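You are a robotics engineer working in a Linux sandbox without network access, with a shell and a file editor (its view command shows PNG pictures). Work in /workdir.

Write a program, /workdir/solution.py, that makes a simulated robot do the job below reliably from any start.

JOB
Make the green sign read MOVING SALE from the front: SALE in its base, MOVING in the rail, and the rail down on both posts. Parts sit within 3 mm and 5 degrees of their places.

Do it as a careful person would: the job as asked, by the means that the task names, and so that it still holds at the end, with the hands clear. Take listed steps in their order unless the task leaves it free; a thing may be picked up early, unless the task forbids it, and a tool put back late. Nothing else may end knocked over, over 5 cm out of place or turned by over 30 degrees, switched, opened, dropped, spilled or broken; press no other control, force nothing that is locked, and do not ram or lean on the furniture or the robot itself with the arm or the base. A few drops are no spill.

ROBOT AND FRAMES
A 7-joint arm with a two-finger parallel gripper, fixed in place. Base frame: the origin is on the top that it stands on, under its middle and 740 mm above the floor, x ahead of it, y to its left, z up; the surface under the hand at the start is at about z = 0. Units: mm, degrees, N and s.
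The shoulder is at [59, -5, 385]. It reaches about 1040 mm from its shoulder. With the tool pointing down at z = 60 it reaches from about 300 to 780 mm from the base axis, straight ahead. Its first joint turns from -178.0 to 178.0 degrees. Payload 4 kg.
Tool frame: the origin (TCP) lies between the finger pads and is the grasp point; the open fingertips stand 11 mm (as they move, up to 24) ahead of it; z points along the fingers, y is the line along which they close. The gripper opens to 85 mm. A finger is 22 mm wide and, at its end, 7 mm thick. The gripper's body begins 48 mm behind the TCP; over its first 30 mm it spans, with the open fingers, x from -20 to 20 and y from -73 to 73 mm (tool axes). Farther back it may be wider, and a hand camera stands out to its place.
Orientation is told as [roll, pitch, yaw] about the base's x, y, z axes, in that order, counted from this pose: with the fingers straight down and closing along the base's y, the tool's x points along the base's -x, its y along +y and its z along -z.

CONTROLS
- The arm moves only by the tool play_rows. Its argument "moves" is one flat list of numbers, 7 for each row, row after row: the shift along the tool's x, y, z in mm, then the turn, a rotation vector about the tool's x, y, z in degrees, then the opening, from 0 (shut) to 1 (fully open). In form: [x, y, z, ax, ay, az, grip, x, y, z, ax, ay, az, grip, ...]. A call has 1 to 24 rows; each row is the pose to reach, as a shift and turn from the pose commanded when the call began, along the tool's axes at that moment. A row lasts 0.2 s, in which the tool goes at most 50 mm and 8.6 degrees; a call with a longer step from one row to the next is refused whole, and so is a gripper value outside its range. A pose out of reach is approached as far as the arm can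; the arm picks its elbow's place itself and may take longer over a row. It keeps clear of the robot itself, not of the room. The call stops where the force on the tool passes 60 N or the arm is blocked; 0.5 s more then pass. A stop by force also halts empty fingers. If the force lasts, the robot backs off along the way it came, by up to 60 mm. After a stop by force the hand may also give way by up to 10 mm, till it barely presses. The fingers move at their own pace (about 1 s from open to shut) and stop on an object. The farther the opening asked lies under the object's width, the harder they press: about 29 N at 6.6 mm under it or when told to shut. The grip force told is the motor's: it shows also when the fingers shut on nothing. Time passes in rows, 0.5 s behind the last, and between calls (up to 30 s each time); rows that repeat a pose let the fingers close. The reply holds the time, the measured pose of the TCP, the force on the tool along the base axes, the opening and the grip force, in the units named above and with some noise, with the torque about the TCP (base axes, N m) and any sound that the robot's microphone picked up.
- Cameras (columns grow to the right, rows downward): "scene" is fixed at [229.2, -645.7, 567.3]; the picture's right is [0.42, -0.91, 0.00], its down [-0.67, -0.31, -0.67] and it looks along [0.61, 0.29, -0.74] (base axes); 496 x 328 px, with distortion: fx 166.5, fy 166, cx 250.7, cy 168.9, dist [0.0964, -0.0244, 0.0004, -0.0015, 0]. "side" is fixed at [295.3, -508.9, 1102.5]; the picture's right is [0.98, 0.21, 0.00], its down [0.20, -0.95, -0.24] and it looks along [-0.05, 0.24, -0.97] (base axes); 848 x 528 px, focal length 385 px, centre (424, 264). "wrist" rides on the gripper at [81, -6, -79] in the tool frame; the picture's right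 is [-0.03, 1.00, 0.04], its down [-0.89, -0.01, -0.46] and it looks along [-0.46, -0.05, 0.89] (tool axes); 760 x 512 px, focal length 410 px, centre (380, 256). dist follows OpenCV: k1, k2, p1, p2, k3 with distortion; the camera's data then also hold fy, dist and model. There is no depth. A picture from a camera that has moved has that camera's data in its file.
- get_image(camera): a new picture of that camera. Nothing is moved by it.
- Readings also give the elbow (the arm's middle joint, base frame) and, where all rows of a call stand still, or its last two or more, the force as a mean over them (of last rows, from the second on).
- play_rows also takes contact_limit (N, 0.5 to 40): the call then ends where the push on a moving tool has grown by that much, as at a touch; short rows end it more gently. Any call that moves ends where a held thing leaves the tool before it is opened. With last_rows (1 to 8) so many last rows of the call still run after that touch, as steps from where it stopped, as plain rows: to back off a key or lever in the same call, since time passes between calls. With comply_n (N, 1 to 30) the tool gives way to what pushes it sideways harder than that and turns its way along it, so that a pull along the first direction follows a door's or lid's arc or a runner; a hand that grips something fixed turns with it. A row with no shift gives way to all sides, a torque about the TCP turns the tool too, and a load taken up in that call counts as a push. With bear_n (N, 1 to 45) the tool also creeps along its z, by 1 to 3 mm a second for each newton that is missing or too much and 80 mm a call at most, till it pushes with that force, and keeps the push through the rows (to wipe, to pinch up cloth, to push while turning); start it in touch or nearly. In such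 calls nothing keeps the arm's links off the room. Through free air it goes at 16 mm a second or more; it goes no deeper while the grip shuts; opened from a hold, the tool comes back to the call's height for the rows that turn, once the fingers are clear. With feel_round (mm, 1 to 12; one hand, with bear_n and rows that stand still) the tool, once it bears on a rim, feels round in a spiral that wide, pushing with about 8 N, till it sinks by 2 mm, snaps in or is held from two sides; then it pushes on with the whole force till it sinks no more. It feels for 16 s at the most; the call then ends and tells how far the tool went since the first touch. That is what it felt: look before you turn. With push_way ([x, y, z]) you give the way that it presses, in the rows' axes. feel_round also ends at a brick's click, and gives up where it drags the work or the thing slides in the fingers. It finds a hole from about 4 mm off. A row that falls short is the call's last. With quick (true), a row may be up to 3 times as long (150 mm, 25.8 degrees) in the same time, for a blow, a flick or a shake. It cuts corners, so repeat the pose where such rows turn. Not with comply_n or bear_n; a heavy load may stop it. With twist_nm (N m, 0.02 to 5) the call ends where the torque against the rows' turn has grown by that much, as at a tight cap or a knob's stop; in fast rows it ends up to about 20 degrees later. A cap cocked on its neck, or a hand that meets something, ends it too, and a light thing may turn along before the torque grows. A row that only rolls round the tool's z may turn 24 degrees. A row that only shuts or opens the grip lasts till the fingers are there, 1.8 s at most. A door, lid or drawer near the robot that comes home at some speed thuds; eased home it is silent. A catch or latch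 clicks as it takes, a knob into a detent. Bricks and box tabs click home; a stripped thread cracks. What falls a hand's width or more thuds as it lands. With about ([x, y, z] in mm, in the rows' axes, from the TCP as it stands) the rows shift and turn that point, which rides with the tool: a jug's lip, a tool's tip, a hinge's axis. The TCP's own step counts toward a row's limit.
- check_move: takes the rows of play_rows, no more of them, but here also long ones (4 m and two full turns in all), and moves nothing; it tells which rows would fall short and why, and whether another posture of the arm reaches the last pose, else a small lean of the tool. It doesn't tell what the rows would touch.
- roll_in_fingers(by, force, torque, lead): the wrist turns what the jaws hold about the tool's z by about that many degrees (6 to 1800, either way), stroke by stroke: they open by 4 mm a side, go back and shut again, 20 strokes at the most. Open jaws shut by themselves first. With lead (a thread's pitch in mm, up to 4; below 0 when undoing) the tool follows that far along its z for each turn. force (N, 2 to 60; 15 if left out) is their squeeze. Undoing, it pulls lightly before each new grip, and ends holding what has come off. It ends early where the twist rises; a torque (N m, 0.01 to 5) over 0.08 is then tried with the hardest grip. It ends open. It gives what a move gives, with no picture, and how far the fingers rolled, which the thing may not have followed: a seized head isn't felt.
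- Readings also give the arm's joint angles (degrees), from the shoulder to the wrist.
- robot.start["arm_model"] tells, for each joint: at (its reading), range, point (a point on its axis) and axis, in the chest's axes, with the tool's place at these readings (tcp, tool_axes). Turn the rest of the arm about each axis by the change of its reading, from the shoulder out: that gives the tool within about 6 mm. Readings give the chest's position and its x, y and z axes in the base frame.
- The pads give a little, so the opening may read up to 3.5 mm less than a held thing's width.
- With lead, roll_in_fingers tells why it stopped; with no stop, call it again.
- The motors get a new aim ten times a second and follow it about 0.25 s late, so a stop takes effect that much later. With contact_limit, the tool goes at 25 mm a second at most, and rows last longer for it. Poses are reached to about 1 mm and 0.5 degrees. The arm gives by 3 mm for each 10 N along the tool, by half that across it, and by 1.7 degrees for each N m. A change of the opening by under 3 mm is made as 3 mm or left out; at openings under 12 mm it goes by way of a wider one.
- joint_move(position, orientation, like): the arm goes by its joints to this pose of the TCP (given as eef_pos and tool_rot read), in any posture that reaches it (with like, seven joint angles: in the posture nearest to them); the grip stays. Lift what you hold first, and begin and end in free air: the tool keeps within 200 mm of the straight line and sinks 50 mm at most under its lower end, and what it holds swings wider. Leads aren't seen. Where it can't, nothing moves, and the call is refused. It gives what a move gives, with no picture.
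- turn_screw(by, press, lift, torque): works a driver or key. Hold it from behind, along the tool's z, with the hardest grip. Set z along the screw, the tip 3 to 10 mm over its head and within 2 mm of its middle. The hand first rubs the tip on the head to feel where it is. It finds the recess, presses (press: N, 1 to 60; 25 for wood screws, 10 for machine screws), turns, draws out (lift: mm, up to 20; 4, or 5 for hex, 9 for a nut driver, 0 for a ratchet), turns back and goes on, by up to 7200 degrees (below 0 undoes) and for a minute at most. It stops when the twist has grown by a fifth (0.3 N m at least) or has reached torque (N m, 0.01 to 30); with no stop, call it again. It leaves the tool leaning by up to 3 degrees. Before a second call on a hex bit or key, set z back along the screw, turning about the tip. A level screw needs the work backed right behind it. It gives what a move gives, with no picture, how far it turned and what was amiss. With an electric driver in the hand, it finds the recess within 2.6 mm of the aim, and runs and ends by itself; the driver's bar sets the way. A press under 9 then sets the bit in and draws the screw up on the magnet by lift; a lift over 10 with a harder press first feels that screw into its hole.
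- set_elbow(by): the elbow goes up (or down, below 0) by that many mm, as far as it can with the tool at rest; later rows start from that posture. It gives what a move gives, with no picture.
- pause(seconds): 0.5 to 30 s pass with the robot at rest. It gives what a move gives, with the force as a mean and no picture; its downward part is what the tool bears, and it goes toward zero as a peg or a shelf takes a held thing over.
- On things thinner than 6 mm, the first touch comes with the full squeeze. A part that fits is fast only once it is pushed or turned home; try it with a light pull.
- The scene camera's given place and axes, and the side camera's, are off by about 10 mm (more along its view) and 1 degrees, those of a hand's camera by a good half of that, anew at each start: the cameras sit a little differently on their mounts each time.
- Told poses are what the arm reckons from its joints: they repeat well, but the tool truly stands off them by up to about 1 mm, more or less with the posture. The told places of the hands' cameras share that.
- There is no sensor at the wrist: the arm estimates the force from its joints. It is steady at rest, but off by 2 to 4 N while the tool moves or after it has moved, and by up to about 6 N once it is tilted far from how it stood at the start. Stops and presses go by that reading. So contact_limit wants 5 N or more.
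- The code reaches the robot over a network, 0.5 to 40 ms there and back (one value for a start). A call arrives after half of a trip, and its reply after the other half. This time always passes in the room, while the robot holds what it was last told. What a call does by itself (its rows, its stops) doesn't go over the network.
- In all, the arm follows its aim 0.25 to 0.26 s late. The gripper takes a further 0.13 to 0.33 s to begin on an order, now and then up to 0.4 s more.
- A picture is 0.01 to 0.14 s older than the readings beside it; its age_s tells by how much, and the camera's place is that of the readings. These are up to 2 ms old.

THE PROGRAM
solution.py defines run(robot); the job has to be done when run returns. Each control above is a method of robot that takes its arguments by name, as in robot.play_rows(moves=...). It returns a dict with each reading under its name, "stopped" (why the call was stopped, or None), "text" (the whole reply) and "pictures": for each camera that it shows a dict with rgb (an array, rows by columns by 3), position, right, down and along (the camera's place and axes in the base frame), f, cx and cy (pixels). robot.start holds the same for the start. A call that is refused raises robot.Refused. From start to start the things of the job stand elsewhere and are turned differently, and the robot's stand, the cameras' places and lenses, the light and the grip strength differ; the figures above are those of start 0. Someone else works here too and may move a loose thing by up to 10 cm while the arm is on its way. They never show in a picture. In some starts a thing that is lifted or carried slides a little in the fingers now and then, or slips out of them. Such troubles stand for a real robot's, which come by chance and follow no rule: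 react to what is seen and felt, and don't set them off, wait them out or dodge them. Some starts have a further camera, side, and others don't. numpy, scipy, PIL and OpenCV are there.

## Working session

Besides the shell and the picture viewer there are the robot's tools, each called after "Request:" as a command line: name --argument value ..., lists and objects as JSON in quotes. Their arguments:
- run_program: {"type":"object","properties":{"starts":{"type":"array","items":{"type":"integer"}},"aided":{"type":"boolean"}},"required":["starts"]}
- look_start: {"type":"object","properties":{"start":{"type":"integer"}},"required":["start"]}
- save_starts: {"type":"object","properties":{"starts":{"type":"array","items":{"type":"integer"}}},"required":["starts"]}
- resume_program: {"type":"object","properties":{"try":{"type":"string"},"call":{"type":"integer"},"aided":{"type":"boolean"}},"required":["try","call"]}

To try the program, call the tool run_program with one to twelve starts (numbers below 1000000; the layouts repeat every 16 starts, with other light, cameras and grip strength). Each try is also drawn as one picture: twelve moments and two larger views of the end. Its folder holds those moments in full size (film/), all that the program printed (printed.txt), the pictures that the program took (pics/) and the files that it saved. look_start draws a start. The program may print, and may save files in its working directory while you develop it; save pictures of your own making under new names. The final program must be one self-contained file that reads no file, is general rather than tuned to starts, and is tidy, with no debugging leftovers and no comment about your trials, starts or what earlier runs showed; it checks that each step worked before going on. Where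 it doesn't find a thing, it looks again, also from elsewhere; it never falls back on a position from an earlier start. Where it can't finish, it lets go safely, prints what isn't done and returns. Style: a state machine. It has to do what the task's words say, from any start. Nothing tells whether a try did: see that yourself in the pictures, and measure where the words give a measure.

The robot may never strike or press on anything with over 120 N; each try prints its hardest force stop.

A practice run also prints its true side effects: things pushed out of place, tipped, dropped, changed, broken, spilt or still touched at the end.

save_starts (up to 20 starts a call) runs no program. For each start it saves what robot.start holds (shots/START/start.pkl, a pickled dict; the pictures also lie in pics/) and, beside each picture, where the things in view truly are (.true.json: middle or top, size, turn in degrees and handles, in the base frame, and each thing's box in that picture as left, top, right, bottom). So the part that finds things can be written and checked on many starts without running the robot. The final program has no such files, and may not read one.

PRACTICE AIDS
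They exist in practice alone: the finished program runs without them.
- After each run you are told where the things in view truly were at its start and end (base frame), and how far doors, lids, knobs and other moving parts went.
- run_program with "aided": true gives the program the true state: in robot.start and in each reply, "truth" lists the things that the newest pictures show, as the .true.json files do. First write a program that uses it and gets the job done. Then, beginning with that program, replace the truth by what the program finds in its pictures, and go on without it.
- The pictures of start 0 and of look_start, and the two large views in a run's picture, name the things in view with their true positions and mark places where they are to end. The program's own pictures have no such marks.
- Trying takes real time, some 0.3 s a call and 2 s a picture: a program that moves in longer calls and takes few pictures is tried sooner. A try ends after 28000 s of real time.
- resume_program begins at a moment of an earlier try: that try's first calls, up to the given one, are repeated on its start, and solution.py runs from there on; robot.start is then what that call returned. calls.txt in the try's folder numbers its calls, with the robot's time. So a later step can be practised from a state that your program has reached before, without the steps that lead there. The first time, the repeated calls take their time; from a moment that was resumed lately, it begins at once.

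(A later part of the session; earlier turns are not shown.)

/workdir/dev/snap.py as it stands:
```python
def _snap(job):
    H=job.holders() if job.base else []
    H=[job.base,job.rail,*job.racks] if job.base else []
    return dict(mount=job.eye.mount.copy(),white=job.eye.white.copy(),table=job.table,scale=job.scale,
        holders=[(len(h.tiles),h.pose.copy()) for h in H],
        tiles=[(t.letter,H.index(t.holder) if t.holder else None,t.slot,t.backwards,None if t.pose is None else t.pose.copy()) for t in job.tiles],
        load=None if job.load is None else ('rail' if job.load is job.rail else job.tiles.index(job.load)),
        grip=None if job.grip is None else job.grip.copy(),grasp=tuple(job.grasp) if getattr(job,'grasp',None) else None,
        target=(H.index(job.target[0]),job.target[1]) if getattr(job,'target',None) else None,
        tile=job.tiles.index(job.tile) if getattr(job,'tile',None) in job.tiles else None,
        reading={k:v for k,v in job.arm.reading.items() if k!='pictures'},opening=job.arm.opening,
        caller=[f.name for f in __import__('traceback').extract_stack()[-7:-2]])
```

View /workdir/runs/015_start17/film.png

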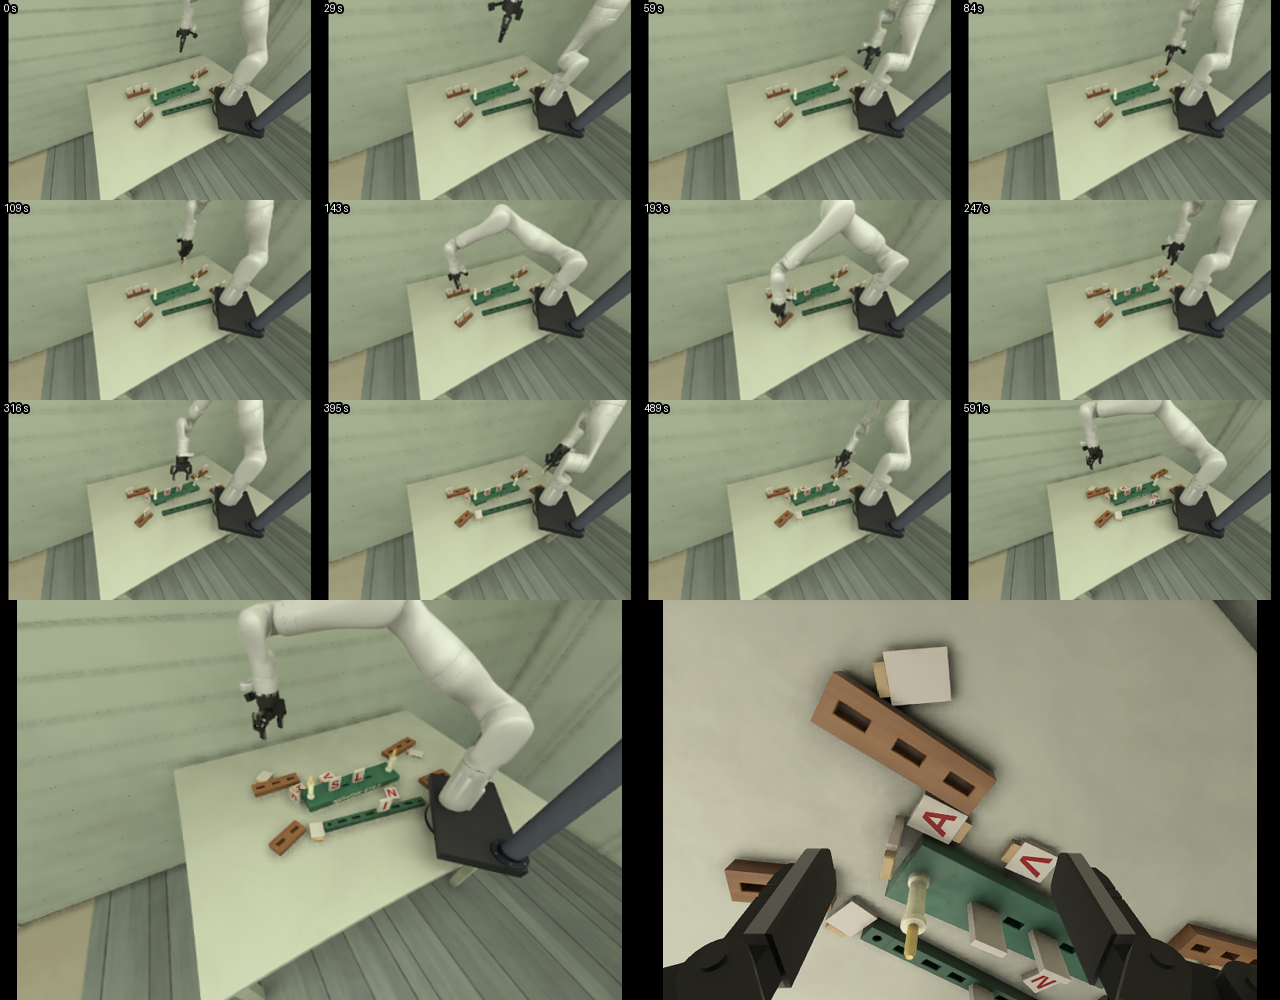

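```bash
cd /workdir && cat build.sh && wc -l src/*.py && cat /tmp/t14.out | tail -90
```

```text
#!/bin/bash
cd /workdir
if [ "$1" = final ]; then cat src/*.py | grep -v '#dbg' | python3 -c "import sys,re; sys.stdout.write(re.sub(r'\n{4,}','\n\n\n',sys.stdin.read()))" > solution.py; else cat src/*.py $1 dev/snap.py dev/rec.py > solution.py; fi
python3 -m py_compile solution.py; rm -rf __pycache__; wc -l solution.py
   95 src/a_head.py
  120 src/b_arm.py
  181 src/c_shapes.py
  307 src/d_vision.py
   69 src/e_letters.py
   80 src/e_search.py
  199 src/f_scene.py
  360 src/g_job.py
 1411 total
```

```bash
cd /workdir && cat src/a_head.py src/b_arm.py src/c_shapes.py
```

```text
"""Assemble the green sign so that it reads MOVING SALE from the front."""
import itertools
from collections import namedtuple
from enum import Enum
from functools import cached_property

import cv2
import numpy as np
from scipy.optimize import linear_sum_assignment
from scipy.spatial.transform import Rotation

# ---------------------------------------------------------------- poses
# A pose is a 4 x 4 matrix, in mm.

X, Y, Z = np.eye(3)


def shift(x=0.0, y=0.0, z=0.0):
    pose = np.eye(4)
    pose[:3, 3] = x, y, z
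    return pose


def turn(rotvec):
    """The pose that turns by a rotation vector in degrees."""
    pose = np.eye(4)
    pose[:3, :3] = cv2.Rodrigues(np.radians(np.asarray(rotvec, float)))[0]
    return pose


def many_poses(shifts, rotvecs):
    poses = np.tile(np.eye(4), (len(shifts), 1, 1))
    poses[:, :3, 3], poses[:, :3, :3] = shifts, Rotation.from_rotvec(rotvecs, degrees=True).as_matrix()
    return poses


def turn_of(pose):
    return Rotation.from_matrix(pose[:3, :3]).as_rotvec(degrees=True)


def inv(pose):
    return np.linalg.inv(pose)


def apply(pose, points):
    return np.asarray(points, float) @ pose[:3, :3].T + pose[:3, 3]


def flat_pose(x, y, z, yaw):
    return shift(x, y, z) @ turn(Z * yaw)


def heading(vector):
    return np.degrees(np.arctan2(vector[1], vector[0]))


def norm(vectors):
    return np.linalg.norm(vectors, axis=-1)


def unit(vectors):
    return vectors / np.maximum(norm(vectors), 1e-9)[..., None]


def angle_between(a, b):
    return np.degrees(np.arccos(np.clip(unit(a) @ unit(b), -1.0, 1.0)))


def difference(a, b):
    """How far two poses lie apart, in mm and in degrees."""
    return norm(a[:3, 3] - b[:3, 3]), norm(turn_of(inv(a) @ b))


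def between(start, goal, count):
    """So many poses on the straight way from one pose to another, the goal included."""
    way = inv(start) @ goal
    return [start @ shift(*way[:3, 3] * part) @ turn(turn_of(way) * part) for part in np.arange(1, count + 1) / count]


def first(items):
    return items[0]


def grid(*axes):
    return np.array(list(itertools.product(*axes)), float)


DOWN = turn(Y * 180.0)
HALF_TURN = turn(Z * 180.0)


class Trouble(Exception):
    """A step did not go as it should."""


# ---------------------------------------------------------------- the arm

FULL_GAP = 85.0


class Arm:
    """Moves the tool to poses of the base frame and keeps the newest readings."""

    def __init__(self, robot):
        self.robot = robot
        self.reading = robot.start
        self.aim = self.pose
        self.opening = FULL_GAP
        model = robot.start["arm_model"]
        base, shoulder, elbow, wrist = np.array(model["point"])[[0, 1, 3, 5]]
        self.shoulder = np.array([base[0], base[1], shoulder[2]]) + robot.start["chest position"]
        self.upper, self.fore, self.hand = norm(np.array([elbow - shoulder, wrist - elbow, model["tcp"] - wrist]))

    @property
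    def pose(self):
        pose = shift(*self.reading["eef_pos"])
        pose[:3, :3] = Rotation.from_euler("xyz", self.reading["tool_rot"], degrees=True).as_matrix()
        return pose @ DOWN

    @property
    def gap(self):
        return self.reading["finger_gap"]

    @property
    def force(self):
        return np.array(self.reading["force"])

    def polar(self, pose):
        """A tool pose as bearing and radius of the wrist, height of the tool, two leans and a spin."""
        wrist = pose[:3, 3] - self.hand * pose[:3, 2] - self.shoulder
        bearing = heading(wrist)
        local = turn(-Z * bearing) @ pose
        lean = unit(np.cross(-Z, local[:3, 2])) * angle_between(-Z, local[:3, 2])
        spin = heading((turn(-lean) @ local)[:3, 0])
        return np.array([bearing, norm(wrist[:2]), pose[2, 3], lean[0], lean[1], spin])

    def from_polar(self, polar):
        """The tool pose for such values, drawn in to where the arm reaches."""
        bearing, radius, height, lean_x, lean_y, spin = polar
        pose = turn(Z * bearing) @ turn([lean_x, lean_y, 0.0]) @ turn(Z * (spin + 180.0)) @ DOWN
        rise = height - self.hand * pose[2, 2] - self.shoulder[2]
        radius = min(radius, np.sqrt((self.upper + self.fore - 14.0) ** 2 - rise ** 2))
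        pose[:3, 3] = self.shoulder + apply(turn(Z * bearing), X * radius) + self.hand * pose[:3, 2]
        pose[2, 3] = height
        return pose

    def joints(self, pose):
        """The joint angles for a pose with the elbow straight up, or None beyond the arm's length."""
        wrist = pose[:3, 3] - self.hand * pose[:3, 2] - self.shoulder
        span = norm(wrist)
        if not self.upper - self.fore < span < self.upper + self.fore:
            return None
        elbow = np.arccos((span ** 2 - self.upper ** 2 - self.fore ** 2) / (2.0 * self.upper * self.fore))
        lift = np.arccos(wrist[2] / span) - np.arcsin(self.fore * np.sin(elbow) / span)
        bearing, lift, elbow = heading(wrist), np.degrees(lift), np.degrees(elbow)
        rest = turn(-Y * (lift + elbow)) @ turn(-Z * bearing) @ pose @ HALF_TURN
        bend = angle_between(rest[:3, 2], Z)
        return np.array([bearing, lift, 0.0, elbow, -heading(rest[:, 2]), bend, -heading([-rest[2, 0], rest[2, 1]])])

    def strain(self, pose):
        """Zero for a pose well within the joints' ranges, more near their ends, infinite beyond."""
        joints = self.joints(pose)
        if joints is None:
            return np.inf
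        bearing, _, _, elbow, roll, bend, spin = np.abs(joints)
        if bearing > 125.0 or not 15.0 < elbow < 142.0 or bend > 112.0 or spin > 174.0 or roll > 110.0:
            return np.inf
        excess = [(35.0 - elbow) / 15.0, (elbow - 125.0) / 10.0, (18.0 - bend) / 10.0, (spin - 150.0) / 20.0]
        return float(np.sum(np.maximum(excess, 0.0) ** 2))

    def play(self, poses, opening=None, **options):
        """Play one row for each pose. False if the arm was stopped on the way."""
        self.opening = self.opening if opening is None else opening
        for index in range(0, len(poses), 24):
            batch = poses[index:index + 24]
            steps = [inv(self.aim) @ pose for pose in batch]
            rows = [[*step[:3, 3], *turn_of(step), self.opening / FULL_GAP] for step in steps]
            self.reading = self.robot.play_rows(moves=np.ravel(rows).tolist(), **options)
            self.aim = batch[-1]
            if self.reading["stopped"] or difference(self.aim, self.pose)[0] > 12.0:
                self.aim = self.pose
                return False
        return True

    def line(self, goal, step=40.0, settle=0, **options):
        """Go straight to a pose, by at most `step` mm a row. False if the arm was stopped on the way."""
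        distance, angle = difference(self.aim, goal)
        count = int(max(distance / step, angle / min(8.0, step))) + 1
        return self.play(between(self.aim, goal, count) + [goal] * settle, **options)

    def swing(self, goal):
        """Go round the first joint to a pose, with the elbow up. False if the arm was stopped on the way."""
        start, end = self.polar(self.aim), self.polar(goal)
        stops = np.linspace(start, end, int(max(abs(end[0] - start[0]) / 60.0, abs(end[5] - start[5]) / 120.0)) + 2)
        return all(self.hop(*stretch) for stretch in zip(stops, stops[1:]))

    def hop(self, start, end):
        """One stretch of a swing: by the joints, or by rows where that is refused."""
        pose = self.from_polar(end)
        angles = Rotation.from_matrix((pose @ DOWN)[:3, :3]).as_euler("xyz", degrees=True)
        if self.joints(pose) is None:
            return False
        try:
            self.reading = self.robot.joint_move(position=pose[:3, 3].tolist(), orientation=angles.tolist(),
                                                 like=self.joints(pose).tolist())
        except self.robot.Refused:
            count = int(np.sum(np.abs(end - start) / [3.0, 40.0, 40.0, 5.0, 5.0, 8.0])) + 2
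            return self.play([self.from_polar(polar) for polar in np.linspace(start, end, count)])
        self.aim = self.pose if self.reading["stopped"] else pose
        return not self.reading["stopped"]

    def set_fingers(self, opening):
        return self.play([self.aim] * 3, opening)


# ---------------------------------------------------------------- shapes
# Sizes at scale 1; all parts share one scale, which is measured. A part's origin is the middle of its
# underside, a tile's the middle of its shoulder. x runs along the part and the front faces -y.

BASE_SIZE = (430.0, 100.0, 30.0)
RAIL_SIZE = (420.0, 34.0, 22.0)
TILE_SIZE = (50.0, 12.0, 62.0)
TENON_SIZE = (32.0, 12.0, 12.0)
RACK_CELL = (66.0, 56.0, 22.0)
SLOT_PITCH, SLOT_LENGTH, SLOT_WIDTH = 56.0, 33.6, 14.2
POST_X, POST_RADIUS, POST_SHOULDER, PIN_RADIUS, PIN_TOP = 190.0, 14.0, 104.0, 6.0, 139.0


class Shape:
    """Boxes that hide what lies behind them, and points along the edges that a camera can find."""

    def __init__(self, paint=None, size=None, slots=()):
        self.paint, self.size, self.slots = paint, size, slots
        self.boxes = np.zeros((0, 2, 3))
        self.edges = np.zeros(0, [("point", float, 3), ("along", float, 3), ("face", float, 3), ("flank", float, 3),
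                                  ("depth", float), ("contrast", float), ("sharp", bool), ("outline", bool)])

    def add_edge(self, start, end, face, flank, spacing, depth=0.0, contrast=0.0, sharp=True, outline=False):
        """An edge between two faces, given by their normals. `contrast` is +1 if it gets lighter towards the flank."""
        start, end = np.array(start, float), np.array(end, float)
        count = max(3, int(norm(end - start) / spacing))
        rows = [(start + (end - start) * part, unit(end - start), face, flank, depth, contrast, sharp, outline)
                for part in np.arange(1, count + 1) / (count + 1)]
        self.edges = np.append(self.edges, np.array(rows, self.edges.dtype))

    def add_box(self, size, x=0.0, y=0.0, z=0.0, spacing=None, standing=True):
        """A box with the middle of its underside at x, y, z. Of a standing box only the top edges are sharp."""
        half = np.array(size) / 2.0
        middle = np.array([x, y, z + half[2]])
        self.boxes = np.append(self.boxes, [[middle - half, middle + half]], axis=0)
        if spacing is None:
            return
        for face, flank in itertools.combinations([Z, X, -X, Y, -Y, -Z], 2):
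            if face @ flank == 0:
                centre, reach = middle + (face + flank) * half, np.cross(face, flank) * half
                self.add_edge(centre - reach, centre + reach, face, flank, spacing, depth=abs(flank @ size),
                              sharp=face[2] > 0 or not standing, outline=True)

    def add_mouths(self):
        half = np.array([SLOT_LENGTH, SLOT_WIDTH, 0.0]) / 2.0
        for x, inward in itertools.product(self.slots, [X, -X, Y, -Y]):
            centre, reach = [x, 0.0, self.size[2]] - inward * half, np.cross(Z, inward) * half
            self.add_edge(centre - reach, centre + reach, Z, inward, 4.0, contrast=-1.0)


def slot_row(count, pitch):
    return (np.arange(count) - (count - 1) / 2.0) * pitch


def base_shape():
    shape = Shape("green", BASE_SIZE, slot_row(4, SLOT_PITCH))
    shape.add_box(BASE_SIZE, spacing=7.0)
    shape.add_mouths()
    for x in (-POST_X, POST_X):
        shape.add_box((2 * POST_RADIUS, 2 * POST_RADIUS, POST_SHOULDER), x)
        shape.add_box((2 * PIN_RADIUS, 2 * PIN_RADIUS, PIN_TOP), x)
    return shape


def rail_shape():
    shape = Shape("green", RAIL_SIZE, slot_row(6, SLOT_PITCH))
    shape.add_box(RAIL_SIZE, spacing=6.0)
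    shape.add_mouths()
    return shape


def rack_shape(count):
    shape = Shape("wood", (count * RACK_CELL[0], *RACK_CELL[1:]), slot_row(count, RACK_CELL[0]))
    shape.add_box(shape.size, spacing=5.0)
    return shape


def tile_shape():
    shape = Shape("ivory", TILE_SIZE)
    shape.add_box(TILE_SIZE, spacing=2.0, standing=False)
    shape.add_box(TENON_SIZE, z=-TENON_SIZE[2])
    return shape


def tile_middle(scale):
    return shift(z=TILE_SIZE[2] / 2.0 * scale)


def fingertip(gap):
    """How far the fingertips stand ahead of the TCP."""
    return np.interp(gap, [0.0, 12.0, 25.0, 35.0, 50.0, 65.0, 85.0], [24.3, 24.2, 23.5, 22.6, 20.4, 17.1, 11.0])


def finger_shape(gap):
    """The two finger pads, in the tool frame."""
    shape, tip, length = Shape(), fingertip(gap), 37.4
    for side in (-1.0, 1.0):
        inner, seam, outer = side * (gap / 2.0 + np.array([0.1, 1.6, 6.7]))
        out = side * Y
        shape.add_edge((-11, inner, tip - 30), (-11, inner, tip - 4), -out, -X, 1.5, contrast=1.0)
        shape.add_edge((-7, inner, tip), (7, inner, tip), -out, Z, 1.5, contrast=1.0)
        shape.add_edge((11, seam, tip), (11, outer, tip), X, Z, 1.0, contrast=1.0)
        shape.add_edge((11, seam, tip - length), (11, outer, tip - length), X, -Z, 1.0, contrast=-1.0)
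        shape.add_edge((11, seam, tip - length), (11, seam, tip - 2), X, -out, 2.0, contrast=-1.0)
        shape.add_edge((11, outer, tip - length), (11, outer, tip - 14), X, out, 2.0, contrast=-1.0)
    return shape


def hand_boxes(gap):
    """Boxes round the pads, the fingers, the gripper's body, the hand camera and the wrist, in the tool frame."""
    half, tip = gap / 2.0, fingertip(gap)
    one_side = [[(-11, half, tip - 38), (11, half + 8, tip)],
                [(-9, half + 7, tip - 38), (9, half + 17, tip - 8)],
                [(-14, half + 1, tip - 56), (14, half + 27, tip - 36)],
                [(-20, half + 3, -85), (20, min(75, half + 52), tip - 52)]]
    other_side = [[(low[0], -high[1], low[2]), (high[0], -low[1], high[2])] for low, high in one_side]
    body = [[(-20, -40, -80), (20, 40, -48)], [(-42, -66, -150), (42, 66, -78)],
            [(-100, -48, -330), (48, 48, -150)], [(40, -28, -130), (112, 28, -66)]]
    return np.array(one_side + other_side + body, float)


class Body:
    """A shape at a pose. A holder lists the tile in each of its slots."""

    def __init__(self, shape, pose, scale=1.0):
        self.shape, self.pose, self.scale = shape, pose, scale
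        self.tiles = [None] * len(shape.slots)

    def seat(self, slot):
        """The pose of a tile that stands in a slot and faces the front."""
        return self.pose @ shift(self.shape.slots[slot] * self.scale, 0.0, self.shape.size[2] * self.scale)

    def boxes(self):
        """The boxes of the body and of its tiles, in its own frame."""
        width, thick, height = TILE_SIZE
        tiles = [[(x - width / 2, -thick / 2 - 1, self.shape.size[2]), (x + width / 2, thick / 2 + 1, self.shape.size[2] + height)]
                 for x, tile in zip(self.shape.slots, self.tiles) if tile]
        return np.concatenate([self.shape.boxes, np.reshape(tiles, (-1, 2, 3))]) * self.scale

    def edges(self):
        """The body's edge points, with those of its tiles where the slots are snug, as the sign's are."""
        edges = [self.shape.edges]
        for x, tile in zip(self.shape.slots, self.tiles):
            if tile and self.shape.paint == "green":
                edges.append(tile.shape.edges[::2].copy())
                edges[-1]["point"] += x, 0.0, self.shape.size[2]
                edges[-1]["outline"] = False
        return np.concatenate(edges)


def hidden(eye, points, pose, boxes):
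    """Which points lie behind any of the boxes, seen from the eye."""
    back = inv(pose)
    eye = apply(back, eye)
    rays = apply(back, points) - eye
    rays = np.where(np.abs(rays) < 1e-9, 1e-9, rays)
    cuts = (boxes[None] - eye) / rays[:, None, None, :]
    enter, leave = cuts.min(axis=2).max(axis=2), cuts.max(axis=2).min(axis=2)
    return ((enter < leave) & (enter > 0.0) & (enter < 1.0 - 0.8 / norm(rays)[:, None])).any(axis=1)


def placed_boxes(solids):
    """Middles, axes and half sizes of the boxes in a list of (pose, boxes)."""
    middles = np.concatenate([apply(pose, boxes.mean(axis=1)) for pose, boxes in solids])
    axes = np.concatenate([np.repeat(pose[None, :3, :3], len(boxes), axis=0) for pose, boxes in solids])
    halves = np.concatenate([(boxes[:, 1] - boxes[:, 0]) / 2.0 for _, boxes in solids])
    return middles, axes.transpose(0, 2, 1), halves


def clearance(solids, others):
    """A lower bound of the distance between two lists of (pose, boxes); negative if they overlap."""
    (middle_a, axes_a, half_a), (middle_b, axes_b, half_b) = placed_boxes(solids), placed_boxes(others)
    a, b = np.indices((len(middle_a), len(middle_b))).reshape(2, -1)
    crossed = np.cross(axes_a[a][:, :, None], axes_b[b][:, None]).reshape(-1, 9, 3)
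    ways = unit(np.concatenate([axes_a[a], axes_b[b], crossed + 1e-6], axis=1))
    apart = np.abs(ways @ (middle_b[b] - middle_a[a])[:, :, None])
    for axes, half in ((axes_a[a], half_a[a]), (axes_b[b], half_b[b])):
        apart -= np.abs(ways @ axes.transpose(0, 2, 1)) @ half[:, :, None]
    return apart.max(axis=1).min()
```

```bash
cd /workdir && cat src/g_job.py
```

```text
# ---------------------------------------------------------------- handling parts

HOVER = 75.0
PALM = 48.0
FEEL_STEPS = [(0, 0), (0, 0), (2, 0), (-2, 0), (0, 1.6), (0, -1.6), (4, 0), (-4, 0),
              (2, 1.6), (-2, 1.6), (2, -1.6), (-2, -1.6)]

# A tool pose in a part's frame, the part's width there, and how awkward it is.
Grasp = namedtuple("Grasp", "pose width cost")


def note(*a): pass  #dbg


def opening_for(width):
    return min(width + 24.0, FULL_GAP)


def on_fingertips(width, lean):
    """The leaning tool pose whose fingertips reach down to z = 0, with their middle over the origin."""
    return shift(z=11.0 * abs(np.sin(np.radians(lean)))) @ DOWN @ turn(Y * lean) @ shift(z=-fingertip(width))


def face_grasps(scale, most_lean=45):
    """Grasps of a tile from above, by its faces."""
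    pivot = shift(z=TILE_SIZE[2] * scale - 12.0)
    return [Grasp(pivot @ turn(Z * side) @ DOWN @ turn(Y * lean) @ shift(z=-7.0), TILE_SIZE[1] * scale, (lean / 20.0) ** 2)
            for side, lean in grid([0, 180], np.arange(-most_lean, most_lean + 1, 5))]


def bare_rail_grasps(scale):
    """Grasps of the empty rail at or near its middle."""
    width = RAIL_SIZE[1] * scale
    return [Grasp(shift(x, 0.0, 5.0) @ turn(Z * side) @ on_fingertips(width, lean), width, (lean / 20.0) ** 2 + (x / 30.0) ** 2)
            for side, lean, x in grid([0, 180], np.arange(-45, 46, 5), np.arange(-90, 91, 30))]


def full_rail_grasps(scale):
    """Grasps of the filled rail's middle: the fingers straddle the tiles, and the palm is just over them."""
    height = (RAIL_SIZE[2] + TILE_SIZE[2]) * scale + 1.0 - PALM
    return [Grasp(shift(z=height) @ turn(Z * side) @ DOWN, RAIL_SIZE[1] * scale, 0.0) for side in (0, 180)]


class Handling(Workplace):
    """Picking parts up and putting them down."""

    def __init__(self, robot):
        super().__init__(robot)
        self.grasp = self.origin = None

    def best_grasp(self, grasps, poses, obstacles):
        """The easiest grasp that is within reach and free at all these poses of the part, or None."""
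        best, least = None, np.inf
        for grasp in sorted(grasps, key=lambda grasp: grasp.cost):
            tools = [shift(z=lift) @ pose @ grasp.pose for pose in poses for lift in (0.0, HOVER)]
            cost = grasp.cost + sum(self.arm.strain(tool) for tool in tools) / 2.0
            if cost < least:
                room = min(clearance([(tool, hand_boxes(opening_for(grasp.width)))], obstacles) for tool in tools)
                cost += max(0.0, 8.0 - room) / 4.0
                if room > 0.5 and cost < least:
                    best, least = grasp._replace(cost=cost), cost
        return best

    def holds(self):
        return self.arm.opening == 0.0 and abs(self.arm.gap - self.grasp.width) < 4.0

    def pick(self, part, landmark, grasp):
        """Shut the fingers on a part, after a last look at it or at the holder that it stands in."""
        arm, self.grasp = self.arm, grasp
        self.travel(shift(z=HOVER) @ part.pose @ grasp.pose)
        self.confirm(landmark)
        arm.set_fingers(opening_for(grasp.width))
        self.move(shift(z=38.0) @ part.pose @ grasp.pose)
        self.move(part.pose @ grasp.pose, step=5.0, contact_limit=9.0)
        arm.set_fingers(0.0)
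        if not self.holds():
            raise Trouble("the fingers missed the part")
        view = self.look()
        self.origin = part.pose = part.pose
        self.load, self.grip = part, inv(view.tool) @ part.pose
        before = self.grip  #dbg
        q = fit(part, [view], self.bodies(), (2.0, 2.0, 0.15, 0.3, 0.1, 0.3), edges=(10, 6, 4, 3), margin=0.0)
        self.grip = inv(view.tool) @ part.pose
        note('  picked %.2f' % q, (inv(before) @ self.grip)[:3, 3], turn_of(inv(before) @ self.grip), 'y', round(self.grip[1, 3], 2), self.arm.gap)  #dbg

    def measure_load(self, view):
        """Find out whether the load has slid or turned in the fingers, and by how much."""
        self.load.pose = shift(z=-12.0) @ view.tool @ self.grip
        edges = Trace(view, self.load, (), False, 0.0).edges
        self.load.pose = view.tool @ self.grip
        across = np.abs(edges["along"] @ self.grip[1, :3]) > 0.7
        if across.all() or not across.any():
            return
        weights = 15.0 / np.where(across, across.sum(), (~across).sum())
        down, pads = view.tool[2, :3] * [-1.0, 0.0, -1.0], shift(z=fingertip(view.gap) - 12.0)
        steps = grid(np.arange(-14.0, 26.0, 0.5), np.arange(-3.0, 3.1, 0.5), np.arange(-9.0, 9.1, 0.75))
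        grips = pads @ many_poses(steps[:, :2] @ [down, np.cross(Y, down)], steps[:, 2:] * Y) @ inv(pads) @ self.grip
        distance = np.median(norm(apply(self.load.pose, edges["point"] * self.scale) - view.pose[:3, 3]))
        support, seen = view.edge_support(edges, self.scale, view.tool @ grips, blurred(view.edge_field, 0.4 * view.focal / distance))
        scores = np.where(seen, support, 0.5) @ weights - np.abs(steps) @ [0.06, 0.5, 0.2] - 3.0 * steps.any(axis=1)
        self.grip = grips[np.argmax(scores)]
        self.load.pose = view.tool @ self.grip
        note('  load', steps[np.argmax(scores)], self.arm.gap)  #dbg

    def lower_into(self, place, depth):
        """Lower the load to its place, which it enters by `depth`; where it lands on a rim, try beside that."""
        arm = self.arm
        for x, y in FEEL_STEPS:
            home = place @ shift(x, y) @ inv(self.grip)
            self.move(shift(z=depth + 6.0) @ home, step=20.0, settle=1)
            arm.line(shift(z=-2.5) @ home, step=2.5, contact_limit=16.0)
            note('  lower', x, y, (inv(place) @ arm.pose @ self.grip)[:3, 3], place[:3, :3].T @ arm.force, bool(arm.reading['stopped']))  #dbg
            if not self.holds():
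                raise Trouble("the part has left the fingers")
            if (arm.pose @ self.grip)[2, 3] - place[2, 3] < depth / 2.0:
                return
            self.move(shift(z=HOVER) @ home, step=15.0)
            self.measure_load(self.look())
        raise Trouble("the part does not go in")

    def let_go(self):
        """Open the fingers and back off upwards."""
        self.load.pose = self.arm.pose @ self.grip
        self.arm.set_fingers(opening_for(self.grasp.width))
        self.load = None
        self.move(shift(z=HOVER) @ self.arm.aim, step=25.0)
        self.arm.set_fingers(FULL_GAP)

    def rail_way(self, rail, start, goal, grasp, height):
        """Tool poses that lift a rail to a height and take it over the goal, or None if that way is not free."""
        ends = [start] + [shift(z=height - pose[2, 3]) @ pose for pose in (start, goal)]
        obstacles = self.obstacles(self.rail)[1:]

        def room(pose):
            return clearance([(pose, rail.boxes()), (pose @ grasp.pose, hand_boxes(grasp.width))], obstacles)

        margin = min(6.0, room(start) - 1.0)
        for pose in between(*ends[:2], 6) + between(*ends[1:], 12):
            if self.arm.strain(pose @ grasp.pose) == np.inf or room(pose) < margin:
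                return None
        return [pose @ grasp.pose for pose in ends[1:]]


# ---------------------------------------------------------------- the job

State = Enum("State", "SURVEY FIND_FRONT READ_LETTERS CHOOSE FETCH_TILE SEAT_TILE SHIFT_RAIL FETCH_RAIL SEAT_RAIL "
                      "INSPECT RECOVER GIVE_UP DONE")
MOST_TROUBLES = 0


class Job(Handling):
    """The state machine. Each state has a method of its name that returns the next state."""

    def __init__(self, robot):
        super().__init__(robot)
        self.views, self.troubles = [], 0
        self.tile = self.target = None

    def run(self):
        state = State.SURVEY
        while state is not State.DONE:
            note(state.name, self.arm.reading['time_s'])  #dbg
            try:
                state = getattr(self, state.name.lower())()
            except (Trouble, self.arm.robot.Refused) as trouble:
                print(f"{state.name}: {trouble}")
                note('TROUBLE', trouble)  #dbg
                self.troubles += 1
                state = State.RECOVER if self.troubles <= MOST_TROUBLES else State.GIVE_UP

    def survey(self):
        """Find the base, the rail and the racks, and calibrate the camera on them."""
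        self.views = self.overview(0.0)
        find_white(self.views)
        find_fingers(self.views)
        sign = self.find_sign(self.views)
        if not calibrate(self.views, sign, [self.stand, *sign]) > 0.6:
            raise Trouble("the sign's base and rail were not found")
        self.base, self.rail = sign
        self.scale, self.table = self.base.scale, self.base.pose[2, 3]
        self.racks = self.find_racks(self.views)
        self.tiles = [tile for rack in self.racks for tile in rack.tiles]
        return State.FIND_FRONT

    def find_front(self):
        """The front is the long side of the base that bears print."""
        stations = [(0, -150, 260), (0, -120, 250), (60, -120, 250), (-60, -120, 250), (0, -100, 240)]
        views = [self.look_at(apply(side, grid([-70, 0, 70], [-50], [15])), apply(side, stations))
                 for side in (self.base.pose, self.base.pose @ HALF_TURN)]
        q = calibrate(self.views + [view for view in views if view], self.holders(), self.bodies())
        self.scale, self.table = self.base.scale, self.base.pose[2, 3]
        for tile in self.tiles:
            tile.scale = self.scale
        sides = [self.base.pose, self.base.pose @ HALF_TURN]
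        shares = np.nan_to_num([printed_share(view, side, self.scale, self.bodies()) if view else np.nan
                                for view, side in zip(views, sides)], nan=0.2)
        note('front', q, shares, self.scale, self.table, self.eye.mount[:3, 3], views[0].focal)  #dbg
        if abs(shares[0] - shares[1]) < 0.1:
            raise Trouble("the sign's front was not made out")
        self.base.pose = sides[int(np.argmax(shares))]
        if self.rail.pose[:3, 0] @ self.base.pose[:3, 0] < 0:
            self.rail.pose = self.rail.pose @ HALF_TURN
        return State.READ_LETTERS

    def read_faces(self, holder, backwards):
        """Look at a holder from its front or back; for each tile with a letter there, its likeness to LETTERS."""
        side, half = holder.pose @ turn(Z * 180.0 * backwards), holder.shape.slots[-1] + 23.0
        stations = np.array([(0, -115, 225), (0, -85, 220), (70, -100, 220), (-70, -100, 220), (130, -80, 200),
                             (-130, -80, 200), (0, -150, 300), (0, -110, 300)]) * max(1.0, half / 140.0)
        corners = grid(np.linspace(-half, half, 7), [-6], holder.shape.size[2] + np.array([3, 58]))
        view = self.look_at(apply(side, corners), apply(side, stations))
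        if view is None:
            return {}
        self.confirm(holder, view)
        scores = {}
        for tile in filter(None, holder.tiles):
            ink, seen = face_ink(view, holder.seat(tile.slot) @ turn(Z * 180.0 * backwards), self.scale, self.bodies())
            if seen.mean() > 0.8 and ink.mean() > 0.04 and likeness(ink).max() > 0.7:
                scores[tile] = likeness(ink)
        note('  read', [(LETTERS[s.argmax()], round(float(s.max()), 2)) for s in scores.values()])  #dbg
        return scores

    def read_letters(self):
        """Find each tile's letter and the way that it faces."""
        scores = {}
        for toward in (1.0, -1.0):
            for rack in sorted(self.racks, key=lambda rack: toward * heading(rack.pose[:3, 3])):
                if not all(tile in scores for tile in rack.tiles):
                    backwards = toward * rack.pose[:3, 1] @ self.base.pose[:3, 1] > 0
                    for tile, score in self.read_faces(rack, backwards).items():
                        scores[tile], tile.backwards = score, backwards
        if len(scores) < len(LETTERS):
            raise Trouble("not all letters could be read")
        for tile, column in zip(scores, linear_sum_assignment(list(scores.values()), maximize=True)[1]):
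            tile.letter = LETTERS[column]
        return State.CHOOSE

    def tile_of(self, letter):
        return next(tile for tile in self.tiles if tile.letter == letter)

    def rail_place(self):
        return self.base.pose @ shift(z=POST_SHOULDER * self.scale)

    def rail_is_up(self):
        return difference(self.rail.pose, self.rail_place())[0] < 3.0

    def plan_rail_lift(self, pose):
        """Grasp and way that take the filled rail from a pose to over the posts, or None."""
        full = Body(self.rail.shape, pose, self.scale)
        full.tiles = [self.tile_of(letter) for letter in RAIL_WORD]
        grasp = self.best_grasp(full_rail_grasps(self.scale), [pose, self.rail_place()], self.obstacles(self.rail))
        way = grasp and self.rail_way(full, pose, self.rail_place(), grasp, self.table + PIN_TOP * self.scale + 12.0)
        return way and (grasp, way)

    def suits_filling(self, pose):
        """Whether the rail, lying at a pose, can take all its tiles and then be lifted onto the posts."""
        seats = map(Body(self.rail.shape, pose, self.scale).seat, range(len(RAIL_WORD)))
        grasps, obstacles = face_grasps(self.scale, 20), self.obstacles(self.rail)
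        return self.plan_rail_lift(pose) and all(self.best_grasp(grasps, [seat], obstacles) for seat in seats)

    def choose(self):
        """The next step: SALE into the base, MOVING into the rail, the rail onto the posts."""
        for holder, word in ((self.base, BASE_WORD), (self.rail, RAIL_WORD)):
            if holder is self.rail and not any(holder.tiles) and not self.suits_filling(holder.pose):
                return State.SHIFT_RAIL
            for slot, letter in enumerate(word):
                if not holder.tiles[slot]:
                    self.tile, self.target = self.tile_of(letter), (holder, slot)
                    return State.FETCH_TILE
        return State.INSPECT

    def fetch_tile(self):
        tile, (holder, slot), arm = self.tile, self.target, self.arm
        grasp = self.best_grasp(face_grasps(self.scale), [tile.pose, holder.seat(slot)], self.obstacles())
        if grasp is None:
            raise Trouble("no grasp is within reach")
        note('TILE', tile.letter, grasp.cost, arm.joints(tile.pose @ grasp.pose), arm.joints(holder.seat(slot) @ grasp.pose), 'lean', np.degrees(np.arcsin(grasp.pose[2, 0])))  #dbg
        self.pick(tile, tile.holder, grasp)
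        self.move(shift(z=20.0) @ arm.aim, step=7.0)
        return State.SEAT_TILE

    def seat_tile(self):
        holder, slot = self.target
        self.rise()
        self.travel(shift(z=HOVER + 10.0) @ holder.seat(slot) @ inv(self.grip))
        view = self.look()
        self.measure_load(view)
        self.confirm(holder, view)
        self.lower_into(holder.seat(slot), TENON_SIZE[2] * self.scale)
        self.let_go()
        self.tile.put(holder, slot)
        self.confirm(holder)
        return State.CHOOSE

    def plan_rail_shift(self):
        """The nearest spot where the rail can be filled, with the grasp and the way there."""
        rail, toward_base = self.rail, turn_of(inv(self.rail.pose) @ self.base.pose)[2]
        steps = sorted(grid(*[np.arange(-300, 301, 20)] * 2, [0.0, toward_base, -12.0, 12.0]), key=norm)
        for lift, (x, y, yaw) in itertools.product((15.0, PIN_TOP + 25.0), steps):
            spot = rail.pose @ flat_pose(x, y, 0.0, yaw)
            if (self.over_table(apply(spot, rail.boxes()[0]))
                    and clearance([(spot, rail.boxes())], self.obstacles(rail)[1:]) > 15.0
                    and all(self.suits_filling(spot @ shift(y=off)) for off in (-8.0, 8.0))):
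                grasp = self.best_grasp(bare_rail_grasps(self.scale), [rail.pose, spot], self.obstacles(rail))
                way = grasp and self.rail_way(rail, rail.pose, spot, grasp, self.table + lift)
                if way:
                    note('SHIFT', x, y, yaw, grasp.cost, lift)  #dbg
                    return spot, grasp, way
        raise Trouble("there is no room to fill the rail")

    def shift_rail(self):
        """Lay the empty rail where the arm can fill it and lift it."""
        rail = self.rail
        spot, grasp, way = self.plan_rail_shift()
        self.pick(rail, rail, grasp)
        for pose in way:
            self.move(pose, step=15.0)
        self.lower_into(spot, 8.0)
        self.let_go()
        rail.pose = spot
        self.confirm(rail)
        return State.CHOOSE

    def fetch_rail(self):
        plan = self.plan_rail_lift(self.rail.pose)
        if not plan:
            raise Trouble("the rail cannot be lifted from where it lies")
        grasp, way = plan
        self.pick(self.rail, self.rail, grasp)
        self.move(shift(z=8.0) @ self.arm.aim, step=4.0)
        self.move(way[0], step=30.0, settle=1)
        return State.SEAT_RAIL

    def seat_rail(self):
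        view = self.look()
        self.measure_load(view)
        self.confirm(self.base, view)
        self.lower_into(self.rail_place(), (PIN_TOP - POST_SHOULDER) * self.scale + 4.0)
        self.let_go()
        self.rail.pose = self.rail_place()
        return State.INSPECT

    def inspect(self):
        """Read both words from the front."""
        for holder, word in ((self.base, BASE_WORD), (self.rail, RAIL_WORD)):
            if "".join(LETTERS[score.argmax()] for score in self.read_faces(holder, False).values()) != word:
                raise Trouble(f"{word} cannot be read")
        if not self.rail_is_up():
            return State.FETCH_RAIL
        print("The sign reads MOVING SALE.")
        return State.DONE

    def give_up(self):
        self.arm.robot.get_image(camera='scene')
        self.look()
        return State.DONE


def run(robot):
    Job(robot).run()
```

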